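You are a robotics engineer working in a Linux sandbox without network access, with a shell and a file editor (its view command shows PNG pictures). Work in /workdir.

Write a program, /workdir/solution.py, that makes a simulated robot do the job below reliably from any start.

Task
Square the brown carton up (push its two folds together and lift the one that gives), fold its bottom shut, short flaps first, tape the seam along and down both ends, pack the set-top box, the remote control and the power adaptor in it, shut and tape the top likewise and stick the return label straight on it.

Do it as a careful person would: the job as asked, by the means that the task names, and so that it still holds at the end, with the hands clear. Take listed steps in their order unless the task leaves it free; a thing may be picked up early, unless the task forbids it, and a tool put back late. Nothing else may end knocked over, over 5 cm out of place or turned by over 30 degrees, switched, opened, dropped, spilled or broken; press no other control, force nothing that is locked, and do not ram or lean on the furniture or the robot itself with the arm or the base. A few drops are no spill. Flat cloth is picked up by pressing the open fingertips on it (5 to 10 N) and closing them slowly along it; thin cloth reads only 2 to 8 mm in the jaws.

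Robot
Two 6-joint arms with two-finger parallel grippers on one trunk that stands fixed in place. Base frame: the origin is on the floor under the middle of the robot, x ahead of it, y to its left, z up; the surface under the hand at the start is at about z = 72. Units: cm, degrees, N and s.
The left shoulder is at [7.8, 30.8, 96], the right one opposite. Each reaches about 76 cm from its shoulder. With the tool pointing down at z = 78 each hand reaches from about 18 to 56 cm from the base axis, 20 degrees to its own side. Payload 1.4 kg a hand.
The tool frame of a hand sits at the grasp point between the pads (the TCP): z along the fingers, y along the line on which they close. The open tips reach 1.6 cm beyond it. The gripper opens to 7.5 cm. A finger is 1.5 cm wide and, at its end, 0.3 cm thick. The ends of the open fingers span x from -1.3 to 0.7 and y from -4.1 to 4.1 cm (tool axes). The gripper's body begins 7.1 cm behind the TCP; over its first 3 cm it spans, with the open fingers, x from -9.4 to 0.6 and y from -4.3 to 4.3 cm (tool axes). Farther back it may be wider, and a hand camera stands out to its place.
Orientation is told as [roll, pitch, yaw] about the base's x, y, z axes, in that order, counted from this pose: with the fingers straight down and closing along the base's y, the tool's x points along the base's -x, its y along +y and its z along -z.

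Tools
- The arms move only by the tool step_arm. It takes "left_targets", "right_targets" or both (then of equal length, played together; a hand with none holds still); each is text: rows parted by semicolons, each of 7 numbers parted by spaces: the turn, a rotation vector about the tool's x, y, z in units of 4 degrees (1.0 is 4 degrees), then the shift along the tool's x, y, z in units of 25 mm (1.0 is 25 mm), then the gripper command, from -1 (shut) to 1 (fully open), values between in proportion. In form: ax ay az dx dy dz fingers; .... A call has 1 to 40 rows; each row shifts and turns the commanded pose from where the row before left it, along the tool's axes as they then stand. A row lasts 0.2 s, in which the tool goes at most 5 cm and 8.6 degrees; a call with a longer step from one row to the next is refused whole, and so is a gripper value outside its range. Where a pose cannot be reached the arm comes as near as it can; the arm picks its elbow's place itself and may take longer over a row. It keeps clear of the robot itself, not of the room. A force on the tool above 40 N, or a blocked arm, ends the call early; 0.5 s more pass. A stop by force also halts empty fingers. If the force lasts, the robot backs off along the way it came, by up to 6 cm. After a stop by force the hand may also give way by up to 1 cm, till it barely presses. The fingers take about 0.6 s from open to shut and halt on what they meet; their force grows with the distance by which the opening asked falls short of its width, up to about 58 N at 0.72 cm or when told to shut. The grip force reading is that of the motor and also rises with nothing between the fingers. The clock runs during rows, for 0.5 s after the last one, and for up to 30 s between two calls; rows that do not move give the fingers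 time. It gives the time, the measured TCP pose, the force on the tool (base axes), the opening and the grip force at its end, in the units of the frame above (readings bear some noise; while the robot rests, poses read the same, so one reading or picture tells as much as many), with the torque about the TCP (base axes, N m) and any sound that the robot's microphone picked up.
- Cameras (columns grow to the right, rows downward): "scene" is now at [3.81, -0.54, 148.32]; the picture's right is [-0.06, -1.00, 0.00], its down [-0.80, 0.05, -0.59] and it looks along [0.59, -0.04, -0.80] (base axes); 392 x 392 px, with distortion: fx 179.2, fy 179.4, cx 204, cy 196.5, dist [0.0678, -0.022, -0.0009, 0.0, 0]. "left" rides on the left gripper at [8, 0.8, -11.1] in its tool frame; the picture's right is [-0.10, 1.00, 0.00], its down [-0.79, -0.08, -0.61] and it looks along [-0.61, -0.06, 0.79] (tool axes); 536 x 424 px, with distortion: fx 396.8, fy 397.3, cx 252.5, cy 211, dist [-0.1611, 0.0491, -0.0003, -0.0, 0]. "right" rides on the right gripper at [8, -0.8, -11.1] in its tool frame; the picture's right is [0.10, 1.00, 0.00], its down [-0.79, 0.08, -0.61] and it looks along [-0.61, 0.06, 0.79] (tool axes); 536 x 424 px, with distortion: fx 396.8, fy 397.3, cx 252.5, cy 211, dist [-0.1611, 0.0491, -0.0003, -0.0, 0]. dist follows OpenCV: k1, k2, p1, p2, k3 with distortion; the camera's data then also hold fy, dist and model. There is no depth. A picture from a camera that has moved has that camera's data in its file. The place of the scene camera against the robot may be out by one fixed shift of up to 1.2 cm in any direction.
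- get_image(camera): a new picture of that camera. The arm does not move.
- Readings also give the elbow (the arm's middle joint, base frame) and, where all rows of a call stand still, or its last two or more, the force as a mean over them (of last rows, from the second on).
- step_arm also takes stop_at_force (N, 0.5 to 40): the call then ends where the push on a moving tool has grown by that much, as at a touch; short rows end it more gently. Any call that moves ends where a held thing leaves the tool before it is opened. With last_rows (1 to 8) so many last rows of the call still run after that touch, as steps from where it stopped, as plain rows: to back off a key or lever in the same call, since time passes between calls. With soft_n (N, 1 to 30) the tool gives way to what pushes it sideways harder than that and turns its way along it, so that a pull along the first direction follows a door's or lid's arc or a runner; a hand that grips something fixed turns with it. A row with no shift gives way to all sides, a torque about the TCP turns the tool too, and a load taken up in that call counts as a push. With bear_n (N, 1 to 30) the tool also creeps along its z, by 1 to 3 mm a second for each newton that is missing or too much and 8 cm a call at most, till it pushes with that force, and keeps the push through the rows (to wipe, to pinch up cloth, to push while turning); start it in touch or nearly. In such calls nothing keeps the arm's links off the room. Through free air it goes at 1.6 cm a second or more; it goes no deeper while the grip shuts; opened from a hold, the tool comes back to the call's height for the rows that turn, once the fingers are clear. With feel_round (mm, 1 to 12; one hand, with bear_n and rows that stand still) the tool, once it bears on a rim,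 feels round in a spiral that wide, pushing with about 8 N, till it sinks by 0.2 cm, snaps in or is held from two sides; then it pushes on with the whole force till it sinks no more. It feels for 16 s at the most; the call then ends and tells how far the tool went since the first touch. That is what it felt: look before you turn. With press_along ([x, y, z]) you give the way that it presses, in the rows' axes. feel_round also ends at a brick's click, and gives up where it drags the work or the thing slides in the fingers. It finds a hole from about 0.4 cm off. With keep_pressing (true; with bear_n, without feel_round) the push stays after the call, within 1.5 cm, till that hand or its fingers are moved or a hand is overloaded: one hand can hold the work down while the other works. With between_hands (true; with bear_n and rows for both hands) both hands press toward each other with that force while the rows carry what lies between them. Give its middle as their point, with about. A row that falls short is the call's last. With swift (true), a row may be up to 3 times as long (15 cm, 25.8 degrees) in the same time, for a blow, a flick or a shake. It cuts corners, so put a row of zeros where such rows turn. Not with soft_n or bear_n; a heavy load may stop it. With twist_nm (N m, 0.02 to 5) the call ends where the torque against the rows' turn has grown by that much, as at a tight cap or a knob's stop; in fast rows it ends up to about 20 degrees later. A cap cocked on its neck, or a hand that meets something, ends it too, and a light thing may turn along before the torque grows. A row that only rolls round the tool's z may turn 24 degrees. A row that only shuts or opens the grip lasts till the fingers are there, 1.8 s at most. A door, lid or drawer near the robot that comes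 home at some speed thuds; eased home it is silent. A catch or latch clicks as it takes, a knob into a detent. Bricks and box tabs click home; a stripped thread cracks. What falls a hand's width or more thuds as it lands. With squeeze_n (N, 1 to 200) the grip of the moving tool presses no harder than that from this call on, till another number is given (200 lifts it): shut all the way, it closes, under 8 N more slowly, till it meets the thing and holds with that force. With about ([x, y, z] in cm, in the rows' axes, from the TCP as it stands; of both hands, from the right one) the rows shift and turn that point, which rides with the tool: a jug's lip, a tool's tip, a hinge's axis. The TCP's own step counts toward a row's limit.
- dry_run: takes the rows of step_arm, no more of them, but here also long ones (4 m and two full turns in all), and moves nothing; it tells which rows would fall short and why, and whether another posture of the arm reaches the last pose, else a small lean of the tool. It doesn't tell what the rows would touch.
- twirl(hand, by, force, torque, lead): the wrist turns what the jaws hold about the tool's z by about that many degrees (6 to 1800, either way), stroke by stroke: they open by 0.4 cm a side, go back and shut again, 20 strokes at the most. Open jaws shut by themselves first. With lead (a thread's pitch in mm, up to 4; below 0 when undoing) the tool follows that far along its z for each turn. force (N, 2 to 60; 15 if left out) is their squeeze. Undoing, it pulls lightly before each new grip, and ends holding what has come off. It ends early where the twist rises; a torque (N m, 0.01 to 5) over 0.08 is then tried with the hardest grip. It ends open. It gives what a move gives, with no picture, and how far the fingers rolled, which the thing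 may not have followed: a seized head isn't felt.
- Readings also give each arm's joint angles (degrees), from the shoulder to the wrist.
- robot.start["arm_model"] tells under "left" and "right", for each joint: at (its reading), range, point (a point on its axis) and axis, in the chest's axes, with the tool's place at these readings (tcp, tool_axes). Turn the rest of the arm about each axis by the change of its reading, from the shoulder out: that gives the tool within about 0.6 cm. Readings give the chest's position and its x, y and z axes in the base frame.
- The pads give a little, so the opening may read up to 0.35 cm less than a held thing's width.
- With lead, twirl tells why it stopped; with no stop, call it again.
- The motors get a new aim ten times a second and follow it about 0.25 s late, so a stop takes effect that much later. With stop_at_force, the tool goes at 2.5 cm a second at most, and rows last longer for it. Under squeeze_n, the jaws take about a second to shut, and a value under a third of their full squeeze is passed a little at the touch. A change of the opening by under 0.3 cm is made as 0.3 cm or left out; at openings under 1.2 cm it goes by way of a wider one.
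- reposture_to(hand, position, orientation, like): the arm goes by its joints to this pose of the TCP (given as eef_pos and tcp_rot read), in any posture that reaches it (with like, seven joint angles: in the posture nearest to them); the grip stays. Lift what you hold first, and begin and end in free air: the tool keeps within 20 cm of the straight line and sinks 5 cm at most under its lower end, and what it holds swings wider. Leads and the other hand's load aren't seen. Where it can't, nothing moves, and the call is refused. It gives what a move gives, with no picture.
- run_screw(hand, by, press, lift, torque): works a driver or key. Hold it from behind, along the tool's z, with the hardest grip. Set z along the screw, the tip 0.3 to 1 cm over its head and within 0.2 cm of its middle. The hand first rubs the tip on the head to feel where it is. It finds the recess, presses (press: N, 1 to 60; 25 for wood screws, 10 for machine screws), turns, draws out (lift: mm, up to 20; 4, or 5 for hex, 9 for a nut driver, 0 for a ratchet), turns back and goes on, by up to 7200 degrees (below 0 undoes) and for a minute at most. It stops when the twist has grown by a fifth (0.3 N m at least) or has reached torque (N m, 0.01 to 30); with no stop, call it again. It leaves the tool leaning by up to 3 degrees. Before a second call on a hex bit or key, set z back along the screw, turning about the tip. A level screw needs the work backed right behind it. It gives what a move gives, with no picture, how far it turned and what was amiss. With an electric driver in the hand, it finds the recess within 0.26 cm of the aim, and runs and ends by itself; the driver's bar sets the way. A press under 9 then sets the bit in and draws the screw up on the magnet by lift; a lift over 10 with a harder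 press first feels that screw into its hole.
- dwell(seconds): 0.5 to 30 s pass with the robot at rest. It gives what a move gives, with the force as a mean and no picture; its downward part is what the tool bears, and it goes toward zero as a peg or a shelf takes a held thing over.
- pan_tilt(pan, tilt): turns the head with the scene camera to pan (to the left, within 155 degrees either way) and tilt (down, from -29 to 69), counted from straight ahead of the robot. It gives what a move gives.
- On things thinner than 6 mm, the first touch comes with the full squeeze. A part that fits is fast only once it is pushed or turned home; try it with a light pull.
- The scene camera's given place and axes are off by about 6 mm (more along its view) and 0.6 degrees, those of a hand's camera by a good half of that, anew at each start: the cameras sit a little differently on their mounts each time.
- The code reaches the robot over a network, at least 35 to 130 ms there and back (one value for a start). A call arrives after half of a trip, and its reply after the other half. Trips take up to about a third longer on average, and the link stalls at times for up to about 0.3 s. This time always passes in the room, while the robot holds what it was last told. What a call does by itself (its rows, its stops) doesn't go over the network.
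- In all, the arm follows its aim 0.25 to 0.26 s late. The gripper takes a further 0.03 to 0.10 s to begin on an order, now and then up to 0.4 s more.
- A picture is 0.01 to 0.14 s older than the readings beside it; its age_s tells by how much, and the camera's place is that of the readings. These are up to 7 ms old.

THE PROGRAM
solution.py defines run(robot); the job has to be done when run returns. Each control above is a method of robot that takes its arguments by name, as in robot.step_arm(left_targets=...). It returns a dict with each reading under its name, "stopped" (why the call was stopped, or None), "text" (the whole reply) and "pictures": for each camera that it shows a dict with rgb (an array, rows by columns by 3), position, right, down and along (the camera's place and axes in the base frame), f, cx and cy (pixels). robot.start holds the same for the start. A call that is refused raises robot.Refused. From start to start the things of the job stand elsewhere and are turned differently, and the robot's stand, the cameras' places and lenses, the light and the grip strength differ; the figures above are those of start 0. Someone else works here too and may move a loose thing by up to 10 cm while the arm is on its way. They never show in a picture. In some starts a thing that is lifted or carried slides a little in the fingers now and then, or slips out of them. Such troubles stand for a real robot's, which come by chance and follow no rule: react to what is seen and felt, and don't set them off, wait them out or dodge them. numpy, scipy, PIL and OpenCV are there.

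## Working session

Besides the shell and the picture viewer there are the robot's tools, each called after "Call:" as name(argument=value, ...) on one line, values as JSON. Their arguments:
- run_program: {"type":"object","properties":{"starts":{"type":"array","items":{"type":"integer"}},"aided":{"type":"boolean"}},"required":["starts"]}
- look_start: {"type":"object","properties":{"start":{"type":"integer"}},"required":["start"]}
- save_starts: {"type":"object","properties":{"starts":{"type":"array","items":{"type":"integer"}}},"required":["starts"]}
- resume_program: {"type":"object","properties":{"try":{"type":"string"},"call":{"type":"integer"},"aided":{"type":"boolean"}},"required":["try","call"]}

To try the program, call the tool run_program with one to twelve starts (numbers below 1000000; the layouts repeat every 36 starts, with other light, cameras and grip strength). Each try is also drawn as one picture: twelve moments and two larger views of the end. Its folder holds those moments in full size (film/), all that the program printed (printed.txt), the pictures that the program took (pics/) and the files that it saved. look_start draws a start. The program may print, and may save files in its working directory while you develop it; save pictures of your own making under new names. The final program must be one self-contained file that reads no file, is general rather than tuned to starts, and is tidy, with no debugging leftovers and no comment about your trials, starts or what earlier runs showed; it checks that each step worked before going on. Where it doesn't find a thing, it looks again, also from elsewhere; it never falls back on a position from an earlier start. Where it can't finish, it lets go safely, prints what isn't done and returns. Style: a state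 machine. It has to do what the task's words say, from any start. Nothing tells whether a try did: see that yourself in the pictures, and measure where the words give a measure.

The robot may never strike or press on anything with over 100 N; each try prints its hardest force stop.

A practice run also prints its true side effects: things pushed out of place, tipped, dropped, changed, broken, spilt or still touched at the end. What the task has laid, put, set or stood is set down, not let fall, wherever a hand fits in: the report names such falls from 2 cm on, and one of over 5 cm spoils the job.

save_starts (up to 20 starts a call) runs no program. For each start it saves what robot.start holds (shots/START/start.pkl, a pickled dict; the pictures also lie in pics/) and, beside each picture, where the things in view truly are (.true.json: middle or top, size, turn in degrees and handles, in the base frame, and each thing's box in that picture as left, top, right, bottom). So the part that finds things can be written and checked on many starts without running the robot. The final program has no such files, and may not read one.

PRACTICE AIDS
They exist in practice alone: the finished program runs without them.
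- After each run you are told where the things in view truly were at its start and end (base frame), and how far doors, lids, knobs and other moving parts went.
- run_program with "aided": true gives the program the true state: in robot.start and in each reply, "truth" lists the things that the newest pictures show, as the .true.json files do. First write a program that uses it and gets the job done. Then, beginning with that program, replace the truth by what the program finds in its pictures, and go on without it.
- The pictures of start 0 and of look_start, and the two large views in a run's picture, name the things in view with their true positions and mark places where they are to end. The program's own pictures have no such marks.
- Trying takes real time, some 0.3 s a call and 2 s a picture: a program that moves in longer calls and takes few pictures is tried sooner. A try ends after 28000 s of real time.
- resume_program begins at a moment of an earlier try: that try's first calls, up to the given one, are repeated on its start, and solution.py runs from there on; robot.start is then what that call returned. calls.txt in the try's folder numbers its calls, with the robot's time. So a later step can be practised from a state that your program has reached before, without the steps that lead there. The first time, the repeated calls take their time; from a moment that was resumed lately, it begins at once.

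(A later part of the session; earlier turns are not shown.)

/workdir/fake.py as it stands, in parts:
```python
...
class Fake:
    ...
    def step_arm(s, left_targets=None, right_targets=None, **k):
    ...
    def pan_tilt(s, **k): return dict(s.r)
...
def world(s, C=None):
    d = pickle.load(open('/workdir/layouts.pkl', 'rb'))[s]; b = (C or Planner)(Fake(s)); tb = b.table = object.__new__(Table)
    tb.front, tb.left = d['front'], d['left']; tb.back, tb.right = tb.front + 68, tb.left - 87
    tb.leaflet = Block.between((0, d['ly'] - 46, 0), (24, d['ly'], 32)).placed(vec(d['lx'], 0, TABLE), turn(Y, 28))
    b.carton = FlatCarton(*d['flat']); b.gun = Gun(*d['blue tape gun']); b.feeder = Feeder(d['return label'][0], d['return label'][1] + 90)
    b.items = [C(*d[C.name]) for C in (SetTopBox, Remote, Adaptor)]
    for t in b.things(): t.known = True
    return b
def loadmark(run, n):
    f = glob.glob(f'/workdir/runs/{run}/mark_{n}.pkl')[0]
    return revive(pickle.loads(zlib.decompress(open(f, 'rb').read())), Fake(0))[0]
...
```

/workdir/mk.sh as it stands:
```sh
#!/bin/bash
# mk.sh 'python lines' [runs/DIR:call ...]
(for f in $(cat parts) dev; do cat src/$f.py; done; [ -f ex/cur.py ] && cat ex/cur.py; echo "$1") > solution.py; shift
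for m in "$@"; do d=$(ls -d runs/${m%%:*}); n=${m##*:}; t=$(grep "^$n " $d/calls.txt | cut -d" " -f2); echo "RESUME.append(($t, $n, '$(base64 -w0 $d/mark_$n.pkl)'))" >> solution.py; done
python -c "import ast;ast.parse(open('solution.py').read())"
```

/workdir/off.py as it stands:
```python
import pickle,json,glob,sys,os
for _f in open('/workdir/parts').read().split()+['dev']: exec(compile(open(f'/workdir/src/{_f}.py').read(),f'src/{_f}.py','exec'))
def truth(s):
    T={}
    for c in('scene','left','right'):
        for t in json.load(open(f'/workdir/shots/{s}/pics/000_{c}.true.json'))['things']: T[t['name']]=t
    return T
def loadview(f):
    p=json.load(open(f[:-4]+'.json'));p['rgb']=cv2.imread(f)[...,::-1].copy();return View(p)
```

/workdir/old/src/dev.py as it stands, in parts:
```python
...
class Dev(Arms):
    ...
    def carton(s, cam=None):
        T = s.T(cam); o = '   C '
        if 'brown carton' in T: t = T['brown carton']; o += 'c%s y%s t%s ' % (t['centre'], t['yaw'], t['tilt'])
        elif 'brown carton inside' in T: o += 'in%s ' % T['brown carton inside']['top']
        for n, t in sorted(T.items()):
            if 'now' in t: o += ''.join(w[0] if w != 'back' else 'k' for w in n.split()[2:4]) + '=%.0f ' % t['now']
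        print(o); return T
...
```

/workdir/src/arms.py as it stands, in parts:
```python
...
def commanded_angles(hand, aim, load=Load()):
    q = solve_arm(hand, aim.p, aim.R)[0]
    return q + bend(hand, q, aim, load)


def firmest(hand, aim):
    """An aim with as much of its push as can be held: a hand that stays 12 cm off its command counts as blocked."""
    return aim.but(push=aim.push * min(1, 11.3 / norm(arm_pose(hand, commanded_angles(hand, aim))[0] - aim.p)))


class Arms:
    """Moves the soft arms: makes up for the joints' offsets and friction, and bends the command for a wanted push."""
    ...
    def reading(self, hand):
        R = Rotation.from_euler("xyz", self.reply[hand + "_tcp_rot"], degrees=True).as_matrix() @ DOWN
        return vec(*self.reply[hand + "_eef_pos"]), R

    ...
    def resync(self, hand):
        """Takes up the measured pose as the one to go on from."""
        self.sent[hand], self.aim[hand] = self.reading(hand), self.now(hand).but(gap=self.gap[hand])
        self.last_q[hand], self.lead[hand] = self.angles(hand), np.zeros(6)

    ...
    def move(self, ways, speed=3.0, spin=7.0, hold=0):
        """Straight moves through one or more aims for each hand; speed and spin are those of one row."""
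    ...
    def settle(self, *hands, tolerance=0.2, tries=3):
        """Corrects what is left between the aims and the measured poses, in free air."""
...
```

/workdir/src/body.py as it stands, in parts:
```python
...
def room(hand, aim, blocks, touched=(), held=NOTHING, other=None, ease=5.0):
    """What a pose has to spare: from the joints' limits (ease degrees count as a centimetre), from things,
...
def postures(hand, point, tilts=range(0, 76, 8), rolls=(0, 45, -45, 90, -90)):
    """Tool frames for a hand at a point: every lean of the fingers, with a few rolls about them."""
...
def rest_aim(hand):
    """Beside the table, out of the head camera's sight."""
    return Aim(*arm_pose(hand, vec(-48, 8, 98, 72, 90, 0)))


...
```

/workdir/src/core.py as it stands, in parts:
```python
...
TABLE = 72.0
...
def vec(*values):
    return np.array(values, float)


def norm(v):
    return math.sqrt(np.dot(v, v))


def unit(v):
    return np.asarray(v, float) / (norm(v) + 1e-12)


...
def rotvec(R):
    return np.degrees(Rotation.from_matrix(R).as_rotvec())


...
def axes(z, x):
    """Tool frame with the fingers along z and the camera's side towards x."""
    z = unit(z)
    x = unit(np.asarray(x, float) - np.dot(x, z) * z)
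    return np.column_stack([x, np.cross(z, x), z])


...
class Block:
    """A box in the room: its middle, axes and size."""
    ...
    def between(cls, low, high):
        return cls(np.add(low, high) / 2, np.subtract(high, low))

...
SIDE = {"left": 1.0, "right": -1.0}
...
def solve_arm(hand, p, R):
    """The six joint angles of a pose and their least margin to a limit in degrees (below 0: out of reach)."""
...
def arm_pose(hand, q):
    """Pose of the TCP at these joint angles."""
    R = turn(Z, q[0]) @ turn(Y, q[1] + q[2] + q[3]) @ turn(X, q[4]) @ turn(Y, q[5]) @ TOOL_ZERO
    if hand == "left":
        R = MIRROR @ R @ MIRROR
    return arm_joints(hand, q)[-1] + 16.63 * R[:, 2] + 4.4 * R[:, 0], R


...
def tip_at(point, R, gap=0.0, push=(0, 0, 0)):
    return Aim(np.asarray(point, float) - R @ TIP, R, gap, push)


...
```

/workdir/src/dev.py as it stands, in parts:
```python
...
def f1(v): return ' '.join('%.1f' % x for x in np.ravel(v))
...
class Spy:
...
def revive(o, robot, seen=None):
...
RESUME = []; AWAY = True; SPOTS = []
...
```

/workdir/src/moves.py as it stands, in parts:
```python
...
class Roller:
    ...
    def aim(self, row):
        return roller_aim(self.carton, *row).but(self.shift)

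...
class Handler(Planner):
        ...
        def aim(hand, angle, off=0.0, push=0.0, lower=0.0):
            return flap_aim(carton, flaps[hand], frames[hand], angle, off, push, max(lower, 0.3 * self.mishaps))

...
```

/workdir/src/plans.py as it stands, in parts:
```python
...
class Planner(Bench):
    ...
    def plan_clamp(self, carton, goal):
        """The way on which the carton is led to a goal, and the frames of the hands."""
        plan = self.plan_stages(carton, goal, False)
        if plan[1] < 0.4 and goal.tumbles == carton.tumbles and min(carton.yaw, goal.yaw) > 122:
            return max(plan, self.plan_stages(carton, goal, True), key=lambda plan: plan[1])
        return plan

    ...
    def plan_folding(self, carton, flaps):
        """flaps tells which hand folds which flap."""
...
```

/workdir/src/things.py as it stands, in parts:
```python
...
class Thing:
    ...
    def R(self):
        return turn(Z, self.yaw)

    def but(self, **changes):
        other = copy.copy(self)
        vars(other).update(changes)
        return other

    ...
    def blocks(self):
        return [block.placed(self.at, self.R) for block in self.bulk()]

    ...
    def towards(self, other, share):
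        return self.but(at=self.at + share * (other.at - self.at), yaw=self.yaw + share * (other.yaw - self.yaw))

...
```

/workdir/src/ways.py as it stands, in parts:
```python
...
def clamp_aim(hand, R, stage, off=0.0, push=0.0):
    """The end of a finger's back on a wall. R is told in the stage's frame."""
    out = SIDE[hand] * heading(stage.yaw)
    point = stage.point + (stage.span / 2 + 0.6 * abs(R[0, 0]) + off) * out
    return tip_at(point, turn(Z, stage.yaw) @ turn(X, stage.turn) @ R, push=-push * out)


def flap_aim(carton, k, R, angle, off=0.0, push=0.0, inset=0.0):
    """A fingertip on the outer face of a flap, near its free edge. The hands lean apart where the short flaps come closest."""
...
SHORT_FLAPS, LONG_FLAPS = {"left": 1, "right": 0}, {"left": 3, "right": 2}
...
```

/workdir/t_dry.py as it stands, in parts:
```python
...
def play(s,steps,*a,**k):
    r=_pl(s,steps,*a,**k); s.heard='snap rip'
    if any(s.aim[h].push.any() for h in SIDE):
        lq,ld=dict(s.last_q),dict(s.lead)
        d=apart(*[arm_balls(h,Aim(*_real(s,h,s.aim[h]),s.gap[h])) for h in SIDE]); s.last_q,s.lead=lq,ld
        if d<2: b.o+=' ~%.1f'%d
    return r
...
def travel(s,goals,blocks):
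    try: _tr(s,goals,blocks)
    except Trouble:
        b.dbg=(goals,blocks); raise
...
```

View /workdir/v/a.png

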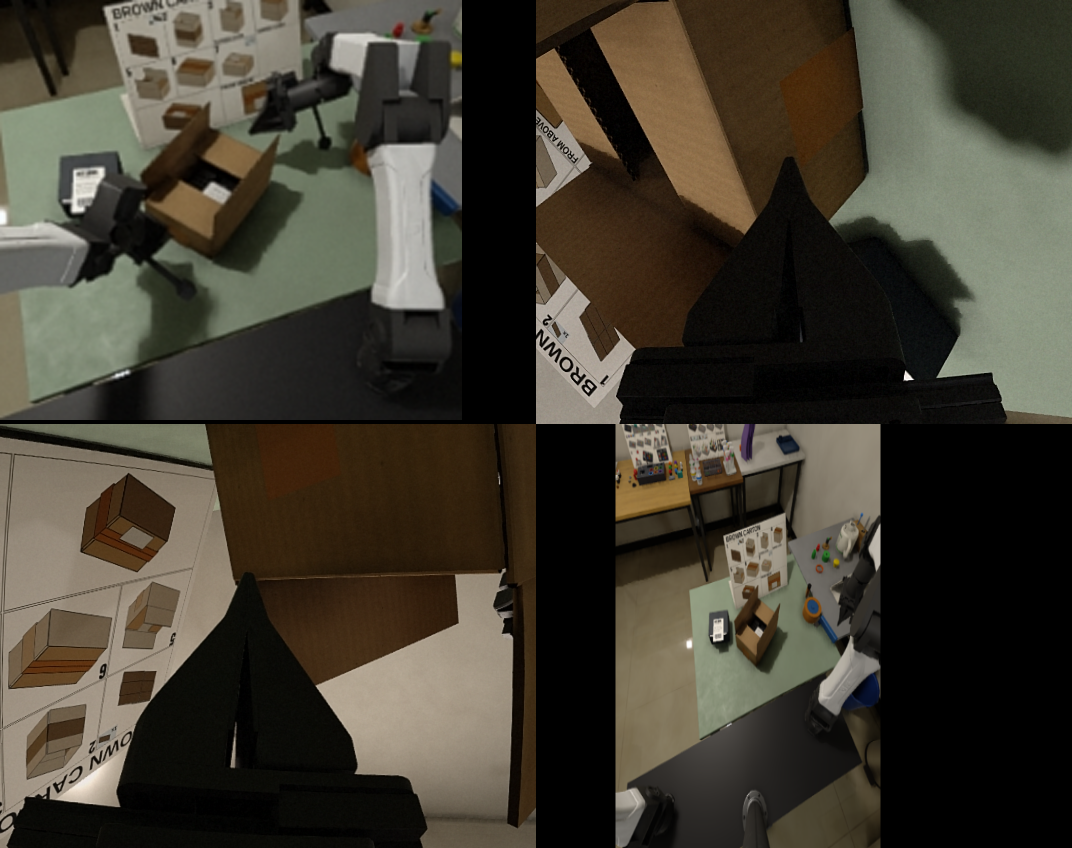

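```bash
cd /workdir && grep -h "blocked" runs/1[3-6]*/printed.txt | cut -c1-110 | sed 's/.*STOP [0-9]* //' | sort | uniq -c | sort -rn | head -12; cat > t_x.py <<'E'
from fake import *
j=loadmark('161_start13',595); c=j.carton
(way,fr),s=j.plan_clamp(c,c.but(at=vec(45,-19,0),yaw=136))
for h in SIDE:
    a=clamp_aim(h,fr[h],way[1],0,7); q=solve_arm(h,a.p,a.R)[0]; qc=commanded_angles(h,a); p,R=arm_pose(h,qc)
    print(h,'dq',f1(qc-q),'off',norm(p-a.p),'rot',norm(rotvec(R.T@a.R)), f1(a.R))
j=loadmark('161_start33',231); c=j.carton
fr,s=j.plan_folding(c,LONG_FLAPS)
for h in SIDE:
  for a in (firmest(h,flap_aim(c,LONG_FLAPS[h],fr[h],90).but(push=-15*Z)), flap_aim(c,LONG_FLAPS[h],fr[h],90,push=10.5)):
    q=solve_arm(h,a.p,a.R)[0]; qc=commanded_angles(h,a); p,R=arm_pose(h,qc)
    print(h,'q',f1(q),'dq',f1(qc-q),'off',norm(p-a.p),'rot',norm(rotvec(R.T@a.R)),f1(a.push))
print(world(0).carton.at)
E
OMP_NUM_THREADS=1 python t_x.py; sed -n '222,252p' runs/161_start33/calls.txt | tr '\n' ';'
```

```text
      4 row 1 (left hand): the arm was blocked (hand on something outside)
      3 row 3 (left hand): the arm was blocked (hand on something outside)
      2 row 6 (left hand): the arm was blocked (hand on something outside)
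      2 row 6 (left hand): the arm was blocked
      2 row 2 (left hand): the arm was blocked (hand on something outside)
      1 row 8 (right hand): the arm was blocked (hand on something outside)
      1 row 5 (left hand): the arm was blocked
left dq 0.1 -0.9 -2.0 -8.0 0.1 1.3 off 5.884794720451481 rot 11.024529662802536 -0.8 -0.4 0.5 -0.6 0.7 -0.4 -0.2 -0.6 -0.8
right dq 1.9 0.7 1.4 6.1 -2.9 1.4 off 3.9365362379163624 rot 9.938100724274296 -0.4 -0.9 0.3 -0.3 0.4 0.9 -0.9 0.3 -0.4
left q 39.9 46.1 71.2 25.1 72.3 92.5 dq 0.0 5.2 3.5 10.2 5.2 -1.7 off 11.384547845249557 rot 19.276382969484402 -0.0 -0.0 -12.3
left q 39.9 46.1 71.2 25.1 72.3 92.5 dq 0.0 4.5 3.0 8.7 4.5 -1.5 off 9.794147953301131 rot 16.502147885911974 -0.0 -0.0 -10.5
right q -3.1 15.8 115.7 27.0 54.2 51.9 dq -0.0 3.8 3.0 4.4 10.6 -2.2 off 7.065713404432712 rot 14.751665874467777 -0.0 -0.0 -15.0
right q -3.1 15.8 115.7 27.0 54.2 51.9 dq -0.0 2.7 2.1 3.1 7.4 -1.5 off 4.964108176073851 rot 10.303458358517634 0.0 0.0 -10.5
[ 39.88 -26.63   0.  ]
222 358.6 s step_arm;223 359.6 s step_arm;224 360.6 s step_arm;225 361.7 s step_arm;226 362.7 s step_arm;227 363.5 s step_arm;228 365.1 s step_arm;229 366.8 s step_arm;230 368.4 s step_arm;231 374.3 s step_arm;232 374.4 s get_image;233 380.5 s step_arm;234 381.3 s step_arm;235 382.1 s step_arm;236 382.2 s get_image;237 382.3 s get_image;238 382.4 s get_image;239 384.2 s step_arm;240 385.0 s step_arm;241 385.9 s step_arm;242 389.2 s step_arm;243 390.2 s step_arm;244 391.0 s step_arm;245 391.8 s step_arm;246 392.8 s step_arm;247 393.7 s step_arm;248 394.7 s step_arm;249 395.7 s step_arm;250 396.7 s step_arm;251 398.3 s step_arm;252 402.0 s step_arm;
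```

```bash
cd /workdir && cat > ex/cur.py <<'E'

def run(robot):
    spy = Spy(robot); A = Arms(spy); B = [Block.between((0, -200, 0), (200, 200, TABLE + 6))]
    A.travel({h: rest_aim(h) for h in SIDE}, B)
    R1 = axes(unit(vec(.5, -.4, -.8)), vec(-.4, .7, -.6)); R2 = axes(unit(vec(.35, -.2, -.9)), Y)
    for name, R in (('R1', R1), ('R2', R2)):
        h = 'left'; at = vec(38, -14, TABLE + 1)
        A.travel({h: tip_at(at + 9 * Z, R, 0.0)}, B); A.move({h: tip_at(at - .8 * Z, R, 0.0)}, speed=1)
        for push in (3, 5, 6.5, 8, 10, 12, 14, 17):
            out = []
            for kind, d, n in (('ramp', 0 * X, 2), ('still', 0 * X, 5), ('tiny', .1 * X, 6), ('back', -.1 * X, 6), ('mid', .4 * Y, 4), ('midb', -.4 * Y, 4)):
                a = tip_at(at - .8 * Z, R, 0.0, push=-push * Z) if kind == 'ramp' else A.aim[h]
                steps = [A.aim[h].towards(a, .5), a] if kind == 'ramp' else [a.but(k * d) for k in range(1, n + 1)]
                rows = A.rows({h: steps})[h]; p0 = A.reading(h)[0]
                r = A.reply = robot.step_arm(left_targets='; '.join(x for x, _ in rows)); A.sent[h] = rows[-1][1]
                p, Rr = A.reading(h)
                if r['stopped']:
                    out.append('%s STOP %s' % (kind, r['stopped'][:150])); A.resync(h); A.move({h: tip_at(at - .8 * Z, R, 0.0)}, speed=1); break
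                if kind == 'still': out.append('off %.1f rot %.0f dq %s' % (norm(p - A.sent[h][0]), norm(rotvec(Rr.T @ A.sent[h][1])), f1(solve_arm(h, *A.sent[h])[0] - solve_arm(h, p, Rr)[0])))
                elif kind != 'ramp': out.append('%s %.2f' % (kind, norm(p - p0)))
            print(name, push, ' | '.join(out))
        A.move({h: tip_at(at + 9 * Z, R, 0.0)}, speed=2)
    robot.pan_tilt(pan=150, tilt=-20)
E
./mk.sh "" && echo ok
```

```text
ok
```

Call:
run_program(starts=[0], aided=true)

```text
start 0: the program ran to its end; ended at 153 s after 96 calls; force stops 0; side effects: none; picture: runs/162_start0/film.png
truly, at the start (base frame, cm): brown carton middle [39.0, -19.2, 72.2], turned -83.0 degrees; set-top box middle [38.2, 1.4, 73.4], turned -180.0 degrees; brown carton inside top [34.8, -19.7, 79.8], turned -83.0 degrees; remote control middle [46.2, 11.0, 73.0], turned 36.0 degrees; power adaptor middle [52.3, -1.2, 73.5], turned 46.0 degrees; return label middle [67.7, 4.7, 79.5], turned -96.0 degrees; brown carton left bottom flap middle [30.4, -16.7, 72.8], turned to 0.0 degrees (shut 90.0, open 0.0); brown carton left wall middle [38.6, -15.8, 72.8], turned to 2.0 degrees (shut 90.0, open 0.0); brown carton front bottom flap middle [30.4, -20.2, 72.2], turned to 0.0 degrees (shut 90.0, open 0.0); brown carton left top flap middle [46.8, -14.8, 72.8], turned to 0.0 degrees (shut 90.0, open 0.0); brown carton back bottom flap middle [32.1, -35.1, 73.1], turned to 0.0 degrees (shut 90.0, open 0.0); brown carton front top flap middle [47.6, -18.3, 72.2], turned to 0.0 degrees (shut 90.0, open 0.0); brown carton back wall middle [40.7, -34.1, 73.1], turned to 178.0 degrees (shut 90.0, open 0.0); brown carton back top flap middle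 [49.3, -33.2, 73.1], turned to 0.0 degrees (shut 90.0, open 0.0); blue tape gun middle [52.7, -55.8, 74.9], turned 0.0 degrees
truly, at the end (base frame, cm): remote control middle [46.2, 11.0, 73.0], turned 36.0 degrees; power adaptor middle [52.3, -1.2, 73.5], turned 46.0 degrees; return label middle [67.7, 4.7, 79.5], turned -96.0 degrees; brown carton back wall middle [40.8, -33.4, 73.1], turned to 178.0 degrees (shut 90.0, open 0.0); brown carton back bottom flap middle [32.2, -34.5, 73.1], turned to 0.0 degrees (shut 90.0, open 0.0); brown carton back top flap middle [49.3, -32.2, 73.1], turned to 0.0 degrees (shut 90.0, open 0.0); blue tape gun middle [52.7, -55.8, 74.9], turned 0.0 degrees; label feeder middle [71.0, 4.3, 75.7], turned -96.0 degrees
truly, parts that move: brown carton left bottom flap turns from 90 (shut) to 0 (open) degrees: 0 at the start, 0 to 0 on the way, 0 at the end; brown carton left wall turns from 90 (shut) to 0 (open) degrees: 2 at the start, 2 to 2 on the way, 2 at the end; brown carton front bottom flap turns from 90 (shut) to 0 (open) degrees: 0 at the start, 0 to 0.2 on the way, 0.2 at the end; brown carton left top flap turns from 90 (shut) to 0 (open) degrees: 0 at the start, 0 to 0 on the way, 0 at the end; brown carton back bottom flap turns from 90 (shut) to 0 (open) degrees: 0 at the start, 0 to 0 on the way, 0 at the end; brown carton front top flap turns from 90 (shut) to 0 (open) degrees: 0 at the start, 0 to 0.1 on the way, 0 at the end; brown carton back wall turns from 90 (shut) to 0 (open) degrees: 178 at the start, 178 to 178 on the way, 178 at the end; brown carton back top flap turns from 90 (shut) to 0 (open) degrees: 0 at the start, 0 to 0 on the way, 0 at the end
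R1 3 off 5.1 rot 7 dq -0.1 3.7 1.2 1.7 -0.6 0.2 | tiny 0.47 | back 0.27 | mid 0.51 | midb 0.39
R1 5 off 6.4 rot 9 dq 0.1 4.2 1.4 3.5 -0.6 0.6 | tiny 0.29 | back 0.30 | mid 0.41 | midb 0.39
R1 6.5 off 7.5 rot 11 dq -0.0 4.5 2.2 4.1 -1.2 0.8 | tiny 0.28 | back 0.29 | mid 0.39 | midb 0.41
R1 8 off 8.6 rot 13 dq 0.0 5.0 2.4 5.3 -1.3 0.6 | tiny 0.28 | back 0.28 | mid 0.42 | midb 0.39
R1 10 off 10.1 rot 16 dq 0.1 5.9 2.3 7.3 -1.2 0.8 | tiny 0.30 | back 0.29 | mid 0.45 | midb 0.46
R1 12 off 11.5 rot 18 dq -0.0 6.6 2.9 8.4 -1.8 0.7 | tiny 0.33 | back 0.27 | mid STOP stopped in row 4 (left hand): the arm was blocked (hand on something outside); the commanded pose is now the measured one
R1 14 ramp STOP stopped in row 4 (left hand): the arm was blocked (hand on something outside); the commanded pose is now the measured one
R1 17 ramp STOP stopped in row 4 (left hand): the arm was blocked (hand on something outside); the commanded pose is now the measured one
R2 3 off 3.9 rot 2 dq -0.4 3.6 1.6 -3.9 -1.3 -0.0 | tiny 0.14 | back 0.11 | mid 0.18 | midb 0.19
R2 5 off 4.5 rot 3 dq -0.5 4.0 1.6 -2.7 -1.7 0.9 | tiny 0.09 | back 0.11 | mid 0.21 | midb 0.21
R2 6.5 off 5.4 rot 5 dq -0.5 4.6 1.9 -2.2 -2.1 1.0 | tiny 0.10 | back 0.10 | mid 0.20 | midb 0.19
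R2 8 off 6.2 rot 6 dq -0.4 5.2 2.1 -1.6 -2.2 1.5 | tiny 0.08 | back 0.11 | mid 0.20 | midb 0.20
R2 10 off 7.4 rot 8 dq -0.4 5.7 2.8 -1.2 -2.9 1.6 | tiny 0.08 | back 0.11 | mid 0.21 | midb 0.18
R2 12 off 8.5 rot 10 dq -0.5 6.8 2.5 0.0 -3.5 1.8 | tiny 0.12 | back 0.10 | mid 0.19 | midb 0.19
R2 14 off 9.7 rot 12 dq -0.5 7.6 2.8 0.9 -4.3 2.0 | tiny 0.12 | back 0.10 | mid 0.23 | midb 0.25
R2 17 off 11.2 rot 15 dq -0.6 8.7 3.0 2.0 -5.3 2.4 | tiny 0.22 | back 0.25 | mid 0.24 | midb 0.45
```

```bash
cd /workdir && cat > ex/cur.py <<'E'

def run(robot):
    spy = Spy(robot); job, name = revive(pickle.loads(zlib.decompress(base64.b64decode(RESUME[0][2]))), spy)
    A = Arms(spy); A.offset = job.arms.offset; [A.resync(h) for h in SIDE]; B = [Block.between((0, -200, 0), (200, 200, TABLE + 3))]
    A.travel({h: rest_aim(h) for h in SIDE}, B + job.feeder.blocks())
    c = job.carton; (way, fr), s = job.plan_clamp(c, c.but(at=vec(45, -19, 0), yaw=136)); h = 'left'
    A.travel({h: clamp_aim(h, fr[h], way[0], 3).but(3 * Z)}, B + job.feeder.blocks())
    for st in way:
        for push in (0, 7):
            a = clamp_aim(h, fr[h], st, 0, push); ok = A.move({h: a}, speed=1.5)
            p, R = A.reading(h); print(push, ok, 'q', f1(A.reply['left_joint angles']), 'cmd', f1(solve_arm(h, *A.sent[h])[0]), 'off %.1f rot %.0f' % (norm(p - A.sent[h][0]), norm(rotvec(R.T @ A.sent[h][1]))), A.reply['stopped'])
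    robot.pan_tilt(pan=150, tilt=-20)
E
./mk.sh "" 161_start13:541 && echo ok; grep -n "LIMITS" src/core.py | head -3
```

```text
ok
151:LIMITS = np.array([[-148, 173], [-88, 118], [2, 175], [-88, 88], [2, 178], [-118, 118]], float)
180:    return q, float(min((q - LIMITS[:, 0]).min(), (LIMITS[:, 1] - q).min(), 6.0 * (UPPER_ARM + FOREARM - d)))
```

Call:
run_program(starts=[13], aided=true)

```text
start 13: the program ran to its end; ended at 28 s after 17 calls; force stops 0; side effects: none; picture: runs/163_start13/film.png
truly, at the start (base frame, cm): brown carton middle [37.3, -15.0, 72.2], turned -112.0 degrees; set-top box middle [26.5, 10.0, 73.4], turned -70.0 degrees; brown carton inside top [33.4, -13.4, 79.8], turned -112.0 degrees; remote control middle [42.4, 15.8, 73.0], turned 12.0 degrees; power adaptor middle [44.0, 4.6, 73.5], turned -119.0 degrees; return label middle [53.3, 4.2, 79.5], turned -101.0 degrees; brown carton left bottom flap middle [31.0, -8.6, 72.8], turned to 0.0 degrees (shut 90.0, open 0.0); brown carton front bottom flap middle [29.3, -11.7, 72.2], turned to 0.0 degrees (shut 90.0, open 0.0); brown carton left wall middle [38.6, -11.7, 72.8], turned to 2.0 degrees (shut 90.0, open 0.0); brown carton back bottom flap middle [23.6, -25.6, 73.1], turned to 0.0 degrees (shut 90.0, open 0.0); brown carton back wall middle [31.6, -28.8, 73.1], turned to 178.0 degrees (shut 90.0, open 0.0); brown carton left top flap middle [46.3, -14.8, 72.8], turned to 0.0 degrees (shut 90.0, open 0.0); brown carton front top flap middle [45.3, -18.2, 72.2], turned to 0.0 degrees (shut 90.0, open 0.0); brown carton back top flap middle [39.6, -32.1, 73.1], turned to 0.0 degrees (shut 90.0, open 0.0); label feeder middle [56.5, 3.5, 75.7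], turned -101.0 degrees
truly, at the end (base frame, cm): brown carton middle [37.3, -15.0, 72.2], turned -112.0 degrees; set-top box middle [26.5, 10.0, 73.4], turned -70.0 degrees; remote control middle [42.4, 15.8, 73.0], turned 12.0 degrees; power adaptor middle [44.0, 4.6, 73.5], turned -119.0 degrees; return label middle [53.3, 4.2, 79.5], turned -101.0 degrees; brown carton left wall middle [38.6, -11.7, 72.8], turned to 2.0 degrees (shut 90.0, open 0.0); brown carton left top flap middle [46.3, -14.8, 72.8], turned to 0.0 degrees (shut 90.0, open 0.0); brown carton front top flap middle [45.3, -18.2, 72.2], turned to 0.0 degrees (shut 90.0, open 0.0); brown carton left bottom flap middle [31.0, -8.6, 72.8], turned to 0.0 degrees (shut 90.0, open 0.0); brown carton front bottom flap middle [29.3, -11.7, 72.2], turned to 0.0 degrees (shut 90.0, open 0.0); brown carton back wall middle [31.6, -28.8, 73.1], turned to 178.0 degrees (shut 90.0, open 0.0); brown carton back top flap middle [39.6, -32.1, 73.1], turned to 0.0 degrees (shut 90.0, open 0.0); brown carton right wall middle [30.3, -32.1, 72.4], turned to 2.0 degrees (shut 90.0, open 0.0); brown carton right top flap middle [37.9, -35.2, 72.4], turned to -0.0 degrees (shut 90.0, open 0.0); label feeder middle [56.5, 3.5, 75.7], turned -101.0 degrees; blue tape gun middle [44.0, -51.6, 74.9], turned 14.0 degrees
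truly, parts that move: brown carton left bottom flap turns from 90 (shut) to 0 (open) degrees: 0 at the start, 0 to 0 on the way, 0 at the end; brown carton front bottom flap turns from 90 (shut) to 0 (open) degrees: 0 at the start, 0 to 0 on the way, 0 at the end; brown carton left wall turns from 90 (shut) to 0 (open) degrees: 2 at the start, 2 to 2 on the way, 2 at the end; brown carton back bottom flap turns from 90 (shut) to 0 (open) degrees: 0 at the start, 0 to 0 on the way, 0 at the end; brown carton back wall turns from 90 (shut) to 0 (open) degrees: 178 at the start, 178 to 178 on the way, 178 at the end; brown carton left top flap turns from 90 (shut) to 0 (open) degrees: 0 at the start, 0 to 0 on the way, 0 at the end; brown carton front top flap turns from 90 (shut) to 0 (open) degrees: 0 at the start, 0 to 0 on the way, 0 at the end; brown carton back top flap turns from 90 (shut) to 0 (open) degrees: 0 at the start, 0 to 0 on the way, 0 at the end
0 True q 33.3 43.0 0.0 95.8 4.8 61.5 33.0 cmd 33.5 43.7 95.6 3.8 61.7 33.5 off 0.5 rot 0 None
7 True q 35.1 43.0 0.0 94.9 0.6 58.1 34.2 cmd 35.4 43.3 94.6 -0.4 57.7 34.8 off 0.5 rot 1 None
0 True q 35.5 39.5 0.0 104.1 -4.2 66.8 42.5 cmd 35.8 38.6 104.5 -4.6 67.2 43.1 off 0.7 rot 1 None
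7 True q 37.1 39.0 0.0 103.8 -9.1 64.5 43.8 cmd 37.3 38.0 103.3 -10.0 63.9 44.3 off 1.7 rot 2 None
0 True q 38.5 36.8 0.0 109.9 -10.4 73.3 51.9 cmd 38.7 35.8 110.5 -11.1 73.6 52.4 off 0.6 rot 1 None
7 True q 39.7 36.1 0.0 109.3 -16.6 71.8 53.2 cmd 40.0 35.1 109.0 -17.5 71.2 53.7 off 1.5 rot 2 None
0 True q 42.0 34.9 0.0 114.1 -15.6 80.4 61.2 cmd 42.3 33.9 114.6 -15.4 80.8 61.6 off 0.6 rot 0 None
7 True q 43.0 34.1 0.0 113.3 -21.6 79.9 62.4 cmd 43.2 33.2 112.8 -22.6 79.2 62.8 off 1.6 rot 3 None
0 True q 46.1 33.7 0.0 116.1 -17.9 88.2 70.4 cmd 46.4 33.0 116.6 -17.5 88.6 70.7 off 0.4 rot 0 None
7 True q 46.6 33.1 0.0 115.1 -24.2 88.3 71.3 cmd 46.9 32.2 114.7 -25.3 87.9 72.0 off 1.6 rot 2 None
0 True q 50.5 33.3 0.0 115.7 -17.0 96.3 79.5 cmd 50.8 33.2 115.9 -16.2 96.6 80.0 off 0.5 rot 1 None
7 True q 50.6 33.2 0.0 114.2 -23.3 96.8 80.9 cmd 50.8 32.4 113.9 -24.2 96.9 81.2 off 1.5 rot 2 None
0 True q 54.9 34.7 0.0 113.4 -13.9 104.1 88.9 cmd 55.1 35.5 113.0 -13.2 104.5 89.5 off 0.6 rot 1 None
7 True q 54.7 34.6 0.0 111.4 -20.2 105.2 90.2 cmd 54.7 34.6 111.1 -21.2 105.7 90.8 off 0.7 rot 2 None
```

```bash
cd /workdir && cat > ex/cur.py <<'E'

def run(robot):
    spy = Spy(robot); job, name = revive(pickle.loads(zlib.decompress(base64.b64decode(RESUME[0][2]))), spy)
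    A = Arms(spy); A.offset = job.arms.offset; [A.resync(h) for h in SIDE]; B = [Block.between((0, -200, 0), (200, 200, TABLE + 2))] + job.feeder.blocks()
    A.travel({h: rest_aim(h) for h in SIDE}, B)
    c = job.carton; (way, fr), s = job.plan_clamp(c, c.but(at=vec(45, -19, 0), yaw=136))
    R1 = clamp_aim('left', fr['left'], way[4]).R; at = vec(35, -9, TABLE + 1)
    A.travel({'left': tip_at(at + 7 * Z, R1, 0.0), 'right': clamp_aim('right', fr['right'], way[0], 0, 0).but(3 * Z)}, B)
    for push, spin in ((0, 4), (3, 4), (6, 4), (6, 1.5)):
      L = tip_at(at, R1, 0.0, push=-push * Z)
      for w in (way, way[::-1]):
        A.move({'left': L, 'right': clamp_aim('right', fr['right'], w[0], 0, 7).but(3 * Z)}, speed=1.5); t = A.reply['t']
        off = norm(A.reading('left')[0] - A.sent['left'][0])
        ok = A.move({'left': [L] * 6, 'right': [clamp_aim('right', fr['right'], st, 0, 7).but(3 * Z) for st in w[1:]]}, speed=1.5, spin=spin)
        print(push, spin, ok, 'off %.1f t %.1f' % (off, A.reply['t'] - t), f1(A.reply['right_joint angles']), A.reply['stopped'])
    robot.pan_tilt(pan=150, tilt=-20)
E
./mk.sh "" 161_start13:541 && echo ok
```

```text
ok
```

Call:
run_program(starts=[13], aided=true)

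```text
start 13: the program ran to its end; ended at 53 s after 19 calls; force stops 0; side effects: rt carton left is still touched; picture: runs/164_start13/film.png
truly, at the start (base frame, cm): brown carton middle [37.3, -15.0, 72.2], turned -112.0 degrees; set-top box middle [26.5, 10.0, 73.4], turned -70.0 degrees; brown carton inside top [33.4, -13.4, 79.8], turned -112.0 degrees; remote control middle [42.4, 15.8, 73.0], turned 12.0 degrees; power adaptor middle [44.0, 4.6, 73.5], turned -119.0 degrees; return label middle [53.3, 4.2, 79.5], turned -101.0 degrees; brown carton left bottom flap middle [31.0, -8.6, 72.8], turned to 0.0 degrees (shut 90.0, open 0.0); brown carton front bottom flap middle [29.3, -11.7, 72.2], turned to 0.0 degrees (shut 90.0, open 0.0); brown carton left wall middle [38.6, -11.7, 72.8], turned to 2.0 degrees (shut 90.0, open 0.0); brown carton back bottom flap middle [23.6, -25.6, 73.1], turned to 0.0 degrees (shut 90.0, open 0.0); brown carton back wall middle [31.6, -28.8, 73.1], turned to 178.0 degrees (shut 90.0, open 0.0); brown carton left top flap middle [46.3, -14.8, 72.8], turned to 0.0 degrees (shut 90.0, open 0.0); brown carton front top flap middle [45.3, -18.2, 72.2], turned to 0.0 degrees (shut 90.0, open 0.0); brown carton back top flap middle [39.6, -32.1, 73.1], turned to 0.0 degrees (shut 90.0, open 0.0); label feeder middle [56.5, 3.5, 75.7], turned -101.0 degrees
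truly, at the end (base frame, cm): brown carton middle [37.4, -15.3, 72.2], turned -113.0 degrees; set-top box middle [26.5, 10.0, 73.4], turned -70.0 degrees; remote control middle [42.4, 15.8, 73.0], turned 12.0 degrees; power adaptor middle [44.0, 4.6, 73.5], turned -119.0 degrees; return label middle [53.3, 4.2, 79.5], turned -101.0 degrees; brown carton left wall middle [38.8, -12.0, 72.8], turned to 2.0 degrees (shut 90.0, open 0.0); brown carton left bottom flap middle [31.2, -8.8, 72.8], turned to 0.0 degrees (shut 90.0, open 0.0); brown carton front bottom flap middle [29.5, -11.9, 72.2], turned to 0.0 degrees (shut 90.0, open 0.0); brown carton back top flap middle [39.6, -32.4, 73.1], turned to 0.0 degrees (shut 90.0, open 0.0); brown carton left top flap middle [46.4, -15.2, 72.8], turned to 0.0 degrees (shut 90.0, open 0.0); brown carton front top flap middle [45.4, -18.6, 72.2], turned to -0.0 degrees (shut 90.0, open 0.0); label feeder middle [56.5, 3.5, 75.7], turned -101.0 degrees; carton leaflet middle [76.0, -29.5, 85.3], turned -87.0 degrees
truly, parts that move: brown carton left bottom flap turns from 90 (shut) to 0 (open) degrees: 0 at the start, 0 to 0 on the way, 0 at the end; brown carton front bottom flap turns from 90 (shut) to 0 (open) degrees: 0 at the start, 0 to 0 on the way, 0 at the end; brown carton left wall turns from 90 (shut) to 0 (open) degrees: 2 at the start, 2 to 2 on the way, 2 at the end; brown carton back bottom flap turns from 90 (shut) to 0 (open) degrees: 0 at the start, 0 to 0 on the way, 0 at the end; brown carton back wall turns from 90 (shut) to 0 (open) degrees: 178 at the start, 178 to 178 on the way, 178 at the end; brown carton left top flap turns from 90 (shut) to 0 (open) degrees: 0 at the start, 0 to 0 on the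 way, 0 at the end; brown carton front top flap turns from 90 (shut) to 0 (open) degrees: 0 at the start, 0 to 0 on the way, -0 at the end; brown carton back top flap turns from 90 (shut) to 0 (open) degrees: 0 at the start, 0 to 0 on the way, 0 at the end
0 4 True off 0.6 t 3.0 -12.5 60.3 0.0 64.1 72.3 22.9 -83.5 None
0 4 True off 0.7 t 3.1 -14.4 15.7 0.0 156.5 -45.5 38.6 -8.5 None
3 4 True off 2.9 t 3.0 -12.5 59.8 0.0 64.9 71.0 22.8 -82.7 None
3 4 True off 2.9 t 2.9 -14.4 15.7 0.0 156.2 -45.0 38.3 -8.7 None
6 4 True off 5.3 t 3.0 -12.4 60.1 0.0 64.3 72.0 22.8 -83.2 None
6 4 True off 5.3 t 3.0 -14.3 16.1 0.0 156.4 -46.1 38.6 -8.4 None
6 1.5 True off 5.3 t 7.8 -12.4 59.9 0.0 64.9 70.9 23.0 -82.8 None
6 1.5 True off 5.3 t 7.8 -14.1 15.8 0.0 156.5 -45.9 38.9 -8.3 None
```

```bash
cd /workdir && cat > ex/cur.py <<'E'

def run(robot):
    spy = Spy(robot); A = Arms(spy); B = [Block.between((0, -200, 0), (200, 200, TABLE + 1.5))]
    A.travel({h: rest_aim(h) for h in SIDE}, B)
    h = 'right'; at = vec(36, -28, TABLE + 1)
    cands = [R for R in postures(h, at, (50, 58), (0, 90, -90)) if room(h, tip_at(at + 2 * Z, R, 0.0), [Block.between((0, -200, 0), (200, 200, TABLE))]) > 0.5]
    def dq(R):
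        a = tip_at(at, R, 0.0, push=-10 * Z); q = solve_arm(h, a.p, a.R)[0]; qc = commanded_angles(h, a); return np.abs(qc - q) / norm(arm_pose(h, qc)[0] - a.p)
    for j in (3, 4):
        R = max(cands, key=lambda R: dq(R)[j])
        A.travel({h: tip_at(at + 9 * Z, R, 0.0)}, B); A.settle(h); A.move({h: tip_at(at + .3 * Z, R, 0.0)}, speed=1)
        for push in (6, 8, 10, 11, 12, 13, 14, 16, 18, 20, 23):
            if not A.move({h: tip_at(at + .3 * Z, R, 0.0, push=-push * Z)}, hold=3): print(j, push, 'STOP'); break
            p, Rr = A.reading(h); line = 'off %.1f rot %.0f dq %s' % (norm(p - A.sent[h][0]), norm(rotvec(Rr.T @ A.sent[h][1])), f1(solve_arm(h, *A.sent[h])[0] - solve_arm(h, p, Rr)[0]))
            a = A.aim[h]; ok = A.play({h: [a.but(k * .1 * X) for k in (1, 2, 3, 2, 1, 0)]})
            print(j, push, line, ok)
            if not ok: break
        A.move({h: tip_at(at + 9 * Z, R, 0.0)}, speed=2)
    robot.pan_tilt(pan=150, tilt=-20)
E
./mk.sh "" && echo ok
```

```text
ok
```

Call:
run_program(starts=[0], aided=true)

```text
start 0: the program ran to its end; ended at 86 s after 51 calls; force stops 1, the hardest at 40 N; side effects: none; picture: runs/165_start0/film.png
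truly, at the start (base frame, cm): brown carton middle [39.0, -19.2, 72.2], turned -83.0 degrees; set-top box middle [38.2, 1.4, 73.4], turned -180.0 degrees; brown carton inside top [34.8, -19.7, 79.8], turned -83.0 degrees; remote control middle [46.2, 11.0, 73.0], turned 36.0 degrees; power adaptor middle [52.3, -1.2, 73.5], turned 46.0 degrees; return label middle [67.7, 4.7, 79.5], turned -96.0 degrees; brown carton left bottom flap middle [30.4, -16.7, 72.8], turned to 0.0 degrees (shut 90.0, open 0.0); brown carton left wall middle [38.6, -15.8, 72.8], turned to 2.0 degrees (shut 90.0, open 0.0); brown carton front bottom flap middle [30.4, -20.2, 72.2], turned to 0.0 degrees (shut 90.0, open 0.0); brown carton left top flap middle [46.8, -14.8, 72.8], turned to 0.0 degrees (shut 90.0, open 0.0); brown carton back bottom flap middle [32.1, -35.1, 73.1], turned to 0.0 degrees (shut 90.0, open 0.0); brown carton front top flap middle [47.6, -18.3, 72.2], turned to 0.0 degrees (shut 90.0, open 0.0); brown carton back wall middle [40.7, -34.1, 73.1], turned to 178.0 degrees (shut 90.0, open 0.0); brown carton back top flap middle [49.3, -33.2, 73.1], turned to 0.0 degrees (shut 90.0, open 0.0); blue tape gun middle [52.7, -55.8, 74.9], turned 0.0 degrees
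truly, at the end (base frame, cm): remote control middle [46.2, 11.0, 73.0], turned 36.0 degrees; power adaptor middle [52.3, -1.2, 73.5], turned 46.0 degrees; return label middle [67.7, 4.7, 79.5], turned -96.0 degrees; brown carton back bottom flap middle [34.5, -36.1, 73.1], turned to 0.0 degrees (shut 90.0, open 0.0); brown carton front bottom flap middle [32.3, -21.3, 72.2], turned to 0.0 degrees (shut 90.0, open 0.0); brown carton back wall middle [43.1, -34.9, 73.1], turned to 178.0 degrees (shut 90.0, open 0.0); brown carton left bottom flap middle [32.2, -17.8, 72.8], turned to 0.4 degrees (shut 90.0, open 0.0); brown carton left wall middle [40.3, -16.6, 72.8], turned to 2.0 degrees (shut 90.0, open 0.0); brown carton back top flap middle [51.6, -33.6, 73.1], turned to 0.4 degrees (shut 90.0, open 0.0); brown carton front top flap middle [49.4, -18.8, 72.2], turned to 0.1 degrees (shut 90.0, open 0.0); brown carton left top flap middle [48.5, -15.4, 72.8], turned to 0.0 degrees (shut 90.0, open 0.0)
truly, parts that move: brown carton left bottom flap turns from 90 (shut) to 0 (open) degrees: 0 at the start, 0 to 0.4 on the way, 0.4 at the end; brown carton left wall turns from 90 (shut) to 0 (open) degrees: 2 at the start, 2 to 2 on the way, 2 at the end; brown carton front bottom flap turns from 90 (shut) to 0 (open) degrees: 0 at the start, 0 to 0.1 on the way, 0 at the end; brown carton left top flap turns from 90 (shut) to 0 (open) degrees: 0 at the start, 0 to 0 on the way, 0 at the end; brown carton back bottom flap turns from 90 (shut) to 0 (open) degrees: 0 at the start, 0 to 0 on the way, 0 at the end; brown carton front top flap turns from 90 (shut) to 0 (open) degrees: 0 at the start, 0 to 0.1 on the way, 0.1 at the end; brown carton back wall turns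 from 90 (shut) to 0 (open) degrees: 178 at the start, 178 to 178 on the way, 178 at the end; brown carton back top flap turns from 90 (shut) to 0 (open) degrees: 0 at the start, 0 to 0.4 on the way, 0.4 at the end
3 6 off 2.4 rot 4 dq 0.1 1.5 -0.0 -4.9 0.9 0.1 True
3 8 off 2.7 rot 5 dq -0.0 1.1 0.4 -6.1 1.5 -0.1 True
3 10 off 3.2 rot 5 dq -0.1 1.7 0.3 -6.6 2.0 -0.1 True
3 11 off 3.5 rot 6 dq -0.1 1.8 0.8 -7.7 2.0 -0.0 True
3 12 off 3.7 rot 5 dq -0.1 2.3 0.3 -7.5 2.1 0.2 True
3 13 off 4.1 rot 6 dq -0.1 2.3 0.8 -9.0 2.1 0.3 True
3 14 off 4.5 rot 7 dq -0.1 2.1 1.5 -10.5 2.4 0.3 True
3 16 off 5.3 rot 8 dq -0.1 2.9 0.6 -11.4 2.8 0.3 True
3 18 off 5.9 rot 9 dq -0.1 3.2 1.4 -13.0 3.2 0.1 True
3 20 off 6.7 rot 11 dq -0.2 3.8 1.0 -14.5 3.9 -0.2 True
3 23 off 8.0 rot 13 dq -0.1 4.3 1.1 -17.7 4.9 -0.5 True
4 6 off 4.3 rot 9 dq -0.5 4.3 -0.3 -0.5 -8.8 1.1 True
4 8 off 5.0 rot 11 dq -0.2 4.4 0.1 0.9 -10.5 1.0 True
4 10 off 5.5 rot 13 dq -0.2 4.7 0.2 1.1 -12.0 0.8 True
4 11 off 5.8 rot 14 dq -0.1 4.8 0.4 0.7 -12.7 0.8 True
4 12 off 6.0 rot 15 dq -0.0 5.1 0.2 1.2 -13.2 0.5 True
4 13 off 6.3 rot 15 dq 0.1 5.4 0.4 0.9 -13.7 0.7 True
4 14 off 6.5 rot 15 dq 0.3 5.5 0.4 1.0 -13.8 0.9 True
STOP 49 row 3 (right hand): force at 40 N
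4 16 off 6.8 rot 16 dq 0.5 5.6 0.6 0.7 -14.7 0.8 False
```

```bash
cd /workdir && rm ex/cur.py; for r in 330,356 420,437 795,822; do sed -n "${r}p" runs/161_start14/calls.txt | awk '{printf "%s:%.1f%s ", $1, $2-p, ($4=="step_arm"?"":"i"); p=$2}'; echo; done; sed -n "436,486p" runs/161_start33/calls.txt | awk '{printf "%s:%.1f%s ", $1, $2-p, ($4=="step_arm"?"":"i"); p=$2}'; echo; ls runs/161_start33/pics/*.png | tail -16 | sed 's/.*\///' | tr '\n' ' '; grep -n "known" src/things.py src/bench.py | head -20; sed -n '/^class Thing/,/^class Card/p' src/things.py | head -80
```

```text
330:533.2 331:1.6 332:1.6 333:1.6 334:1.4 335:1.4 336:1.4 337:0.9 338:1.2 339:1.2 340:0.9 341:1.0 342:0.9 343:0.8 344:0.8 345:3.1 346:2.1 347:1.6 348:8.7 349:1.2 350:0.9 351:0.8 352:1.4 353:1.3 354:1.4 355:5.6 356:0.1i 
420:662.5 421:1.0 422:1.1 423:1.3 424:1.0 425:0.9 426:1.0 427:0.7 428:0.8 429:1.2 430:1.0 431:1.0 432:1.4 433:1.1 434:1.8 435:2.8 436:6.8 437:6.8 
795:1249.7 796:1.6 797:1.5 798:1.4 799:1.3 800:1.4 801:1.0 802:1.1 803:1.2 804:0.9 805:1.0 806:0.9 807:0.9 808:0.7 809:3.0 810:1.9 811:1.6 812:8.7 813:1.2 814:1.2 815:0.7 816:0.8 817:0.7 818:1.6 819:1.4 820:1.3 821:5.3 822:0.0i 
436:686.4 437:4.7 438:0.1i 439:0.3i 440:1.6 441:4.6 442:0.8 443:0.8 444:0.1i 445:0.1i 446:1.6 447:0.9 448:0.8 449:0.1i 450:0.1i 451:1.1 452:1.3 453:1.6 454:1.6 455:1.2 456:1.2 457:0.9 458:1.4 459:1.4 460:1.4 461:4.1 462:0.1i 463:1.3 464:8.7 465:0.8 466:0.9 467:0.1i 468:0.1i 469:1.6 470:0.8 471:0.8 472:0.1i 473:0.1i 474:1.5 475:1.3 476:0.9 477:1.6 478:1.9 479:1.0 480:1.4 481:1.6 482:7.2 483:1.0 484:0.1i 485:3.2i 
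452_scene.png 453_right.png 461_scene.png 462_right.png 471_scene.png 472_scene.png 477_scene.png 478_left.png 482_scene.png 483_left.png 495_scene.png 500_scene.png 501_right.png 505_scene.png 506_right.png 517_scene.png src/things.py:33:        self.at, self.yaw, self.known = level(at), yaw, False
src/things.py:179:    """One of the things to pack: a box, known by its top face.
src/things.py:247:    yaws = property(lambda self: self.yaw + np.arange(-90, 90, 4.0) if self.known else range(-180, 180, 4))
src/things.py:302:    """The feeder is known by the label that lies on it."""
src/bench.py:10:    """What is known of the table and the things on it, and the ways to look at them and get to them."""
src/bench.py:25:        return [self.table.leaflet] + [block for thing in self.things() if thing.known and thing not in but for block in thing.blocks()]
src/bench.py:41:        known = [other for other in self.things() if other.known and other is not thing]
src/bench.py:43:            known = [other for other in known if other is self.gun or norm(other.at - view.at) < norm(thing.at - view.at)]
src/bench.py:44:        blocks = [block for other in known if other is not self.carton for block in other.blocks()] + [self.table.leaflet] * (thing.name != "carton")
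src/bench.py:48:        if self.carton in known and isinstance(self.carton, Carton) and thing.floor == TABLE:
src/bench.py:67:            starts = [guess] * guess.known + [searched(guess, look, allowed) for look in looks[:1] + above]
src/bench.py:72:                    stays = isinstance(guess, Item) and guess.known and thing.way_from(guess) > 1.3 and quality < sum(rating(guess))
src/bench.py:77:        """Brings what is known of a thing up to date, if the views show it."""
src/bench.py:79:        found, quality = self.best_fit(guesses or [thing], views, within if thing.known else 200)
src/bench.py:81:            thing.__class__, thing.__dict__ = type(found), dict(vars(found), known=True)
src/bench.py:94:                target = level(thing.at, TABLE) if thing.known else vec(self.table.front + 25, self.table.left - 44 + 24 * SIDE[hand], TABLE)
src/bench.py:127:            if not thing.known:
class Thing:
    """A thing on the table: where it stands, its outline and bulk in its own frame, and how it looks."""

    name, yaws, spread = "", range(0, 180, 6), (2.0, 2.0, 8.0)
    height, floor, footing, shows, steepness = TABLE, TABLE, 6.0, True, -1.0

    def __init__(self, at=(50, -15, 0), yaw=0.0):
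        self.at, self.yaw, self.known = level(at), yaw, False

    @property
    def R(self):
        return turn(Z, self.yaw)

    def but(self, **changes):
        other = copy.copy(self)
        vars(other).update(changes)
        return other

    def shifted(self, numbers):
        """A copy, changed by the numbers of a fit."""
        return self.but(at=self.at + level(numbers), yaw=self.yaw + numbers[2])

    def outline(self):
        return np.concatenate([block.faces() for block in self.bulk()])

    def faces(self):
        return self.at + self.outline() @ self.R.T

    def shown_by(self, view):
        """Whether a view looks down steeply enough for the outline to hold."""
        return unit(view.at - level(self.at, self.height))[2] > self.steepness

    def blocks(self):
        return [block.placed(self.at, self.R) for block in self.bulk()]

    def surroundings(self):
        return [Block(block.centre, block.size + 4, block.R) for block in self.blocks()]

    def balls(self, step=3.0):
        return np.concatenate([block.balls(step) for block in self.blocks()])

    def towards(self, other, share):
        return self.but(at=self.at + share * (other.at - self.at), yaw=self.yaw + share * (other.yaw - self.yaw))

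    def way_from(self, other):
        """How far its corners lie from those of another placing."""
        return float(np.linalg.norm(self.faces() - other.faces(), axis=-1).max())


class Card(Thing):
```

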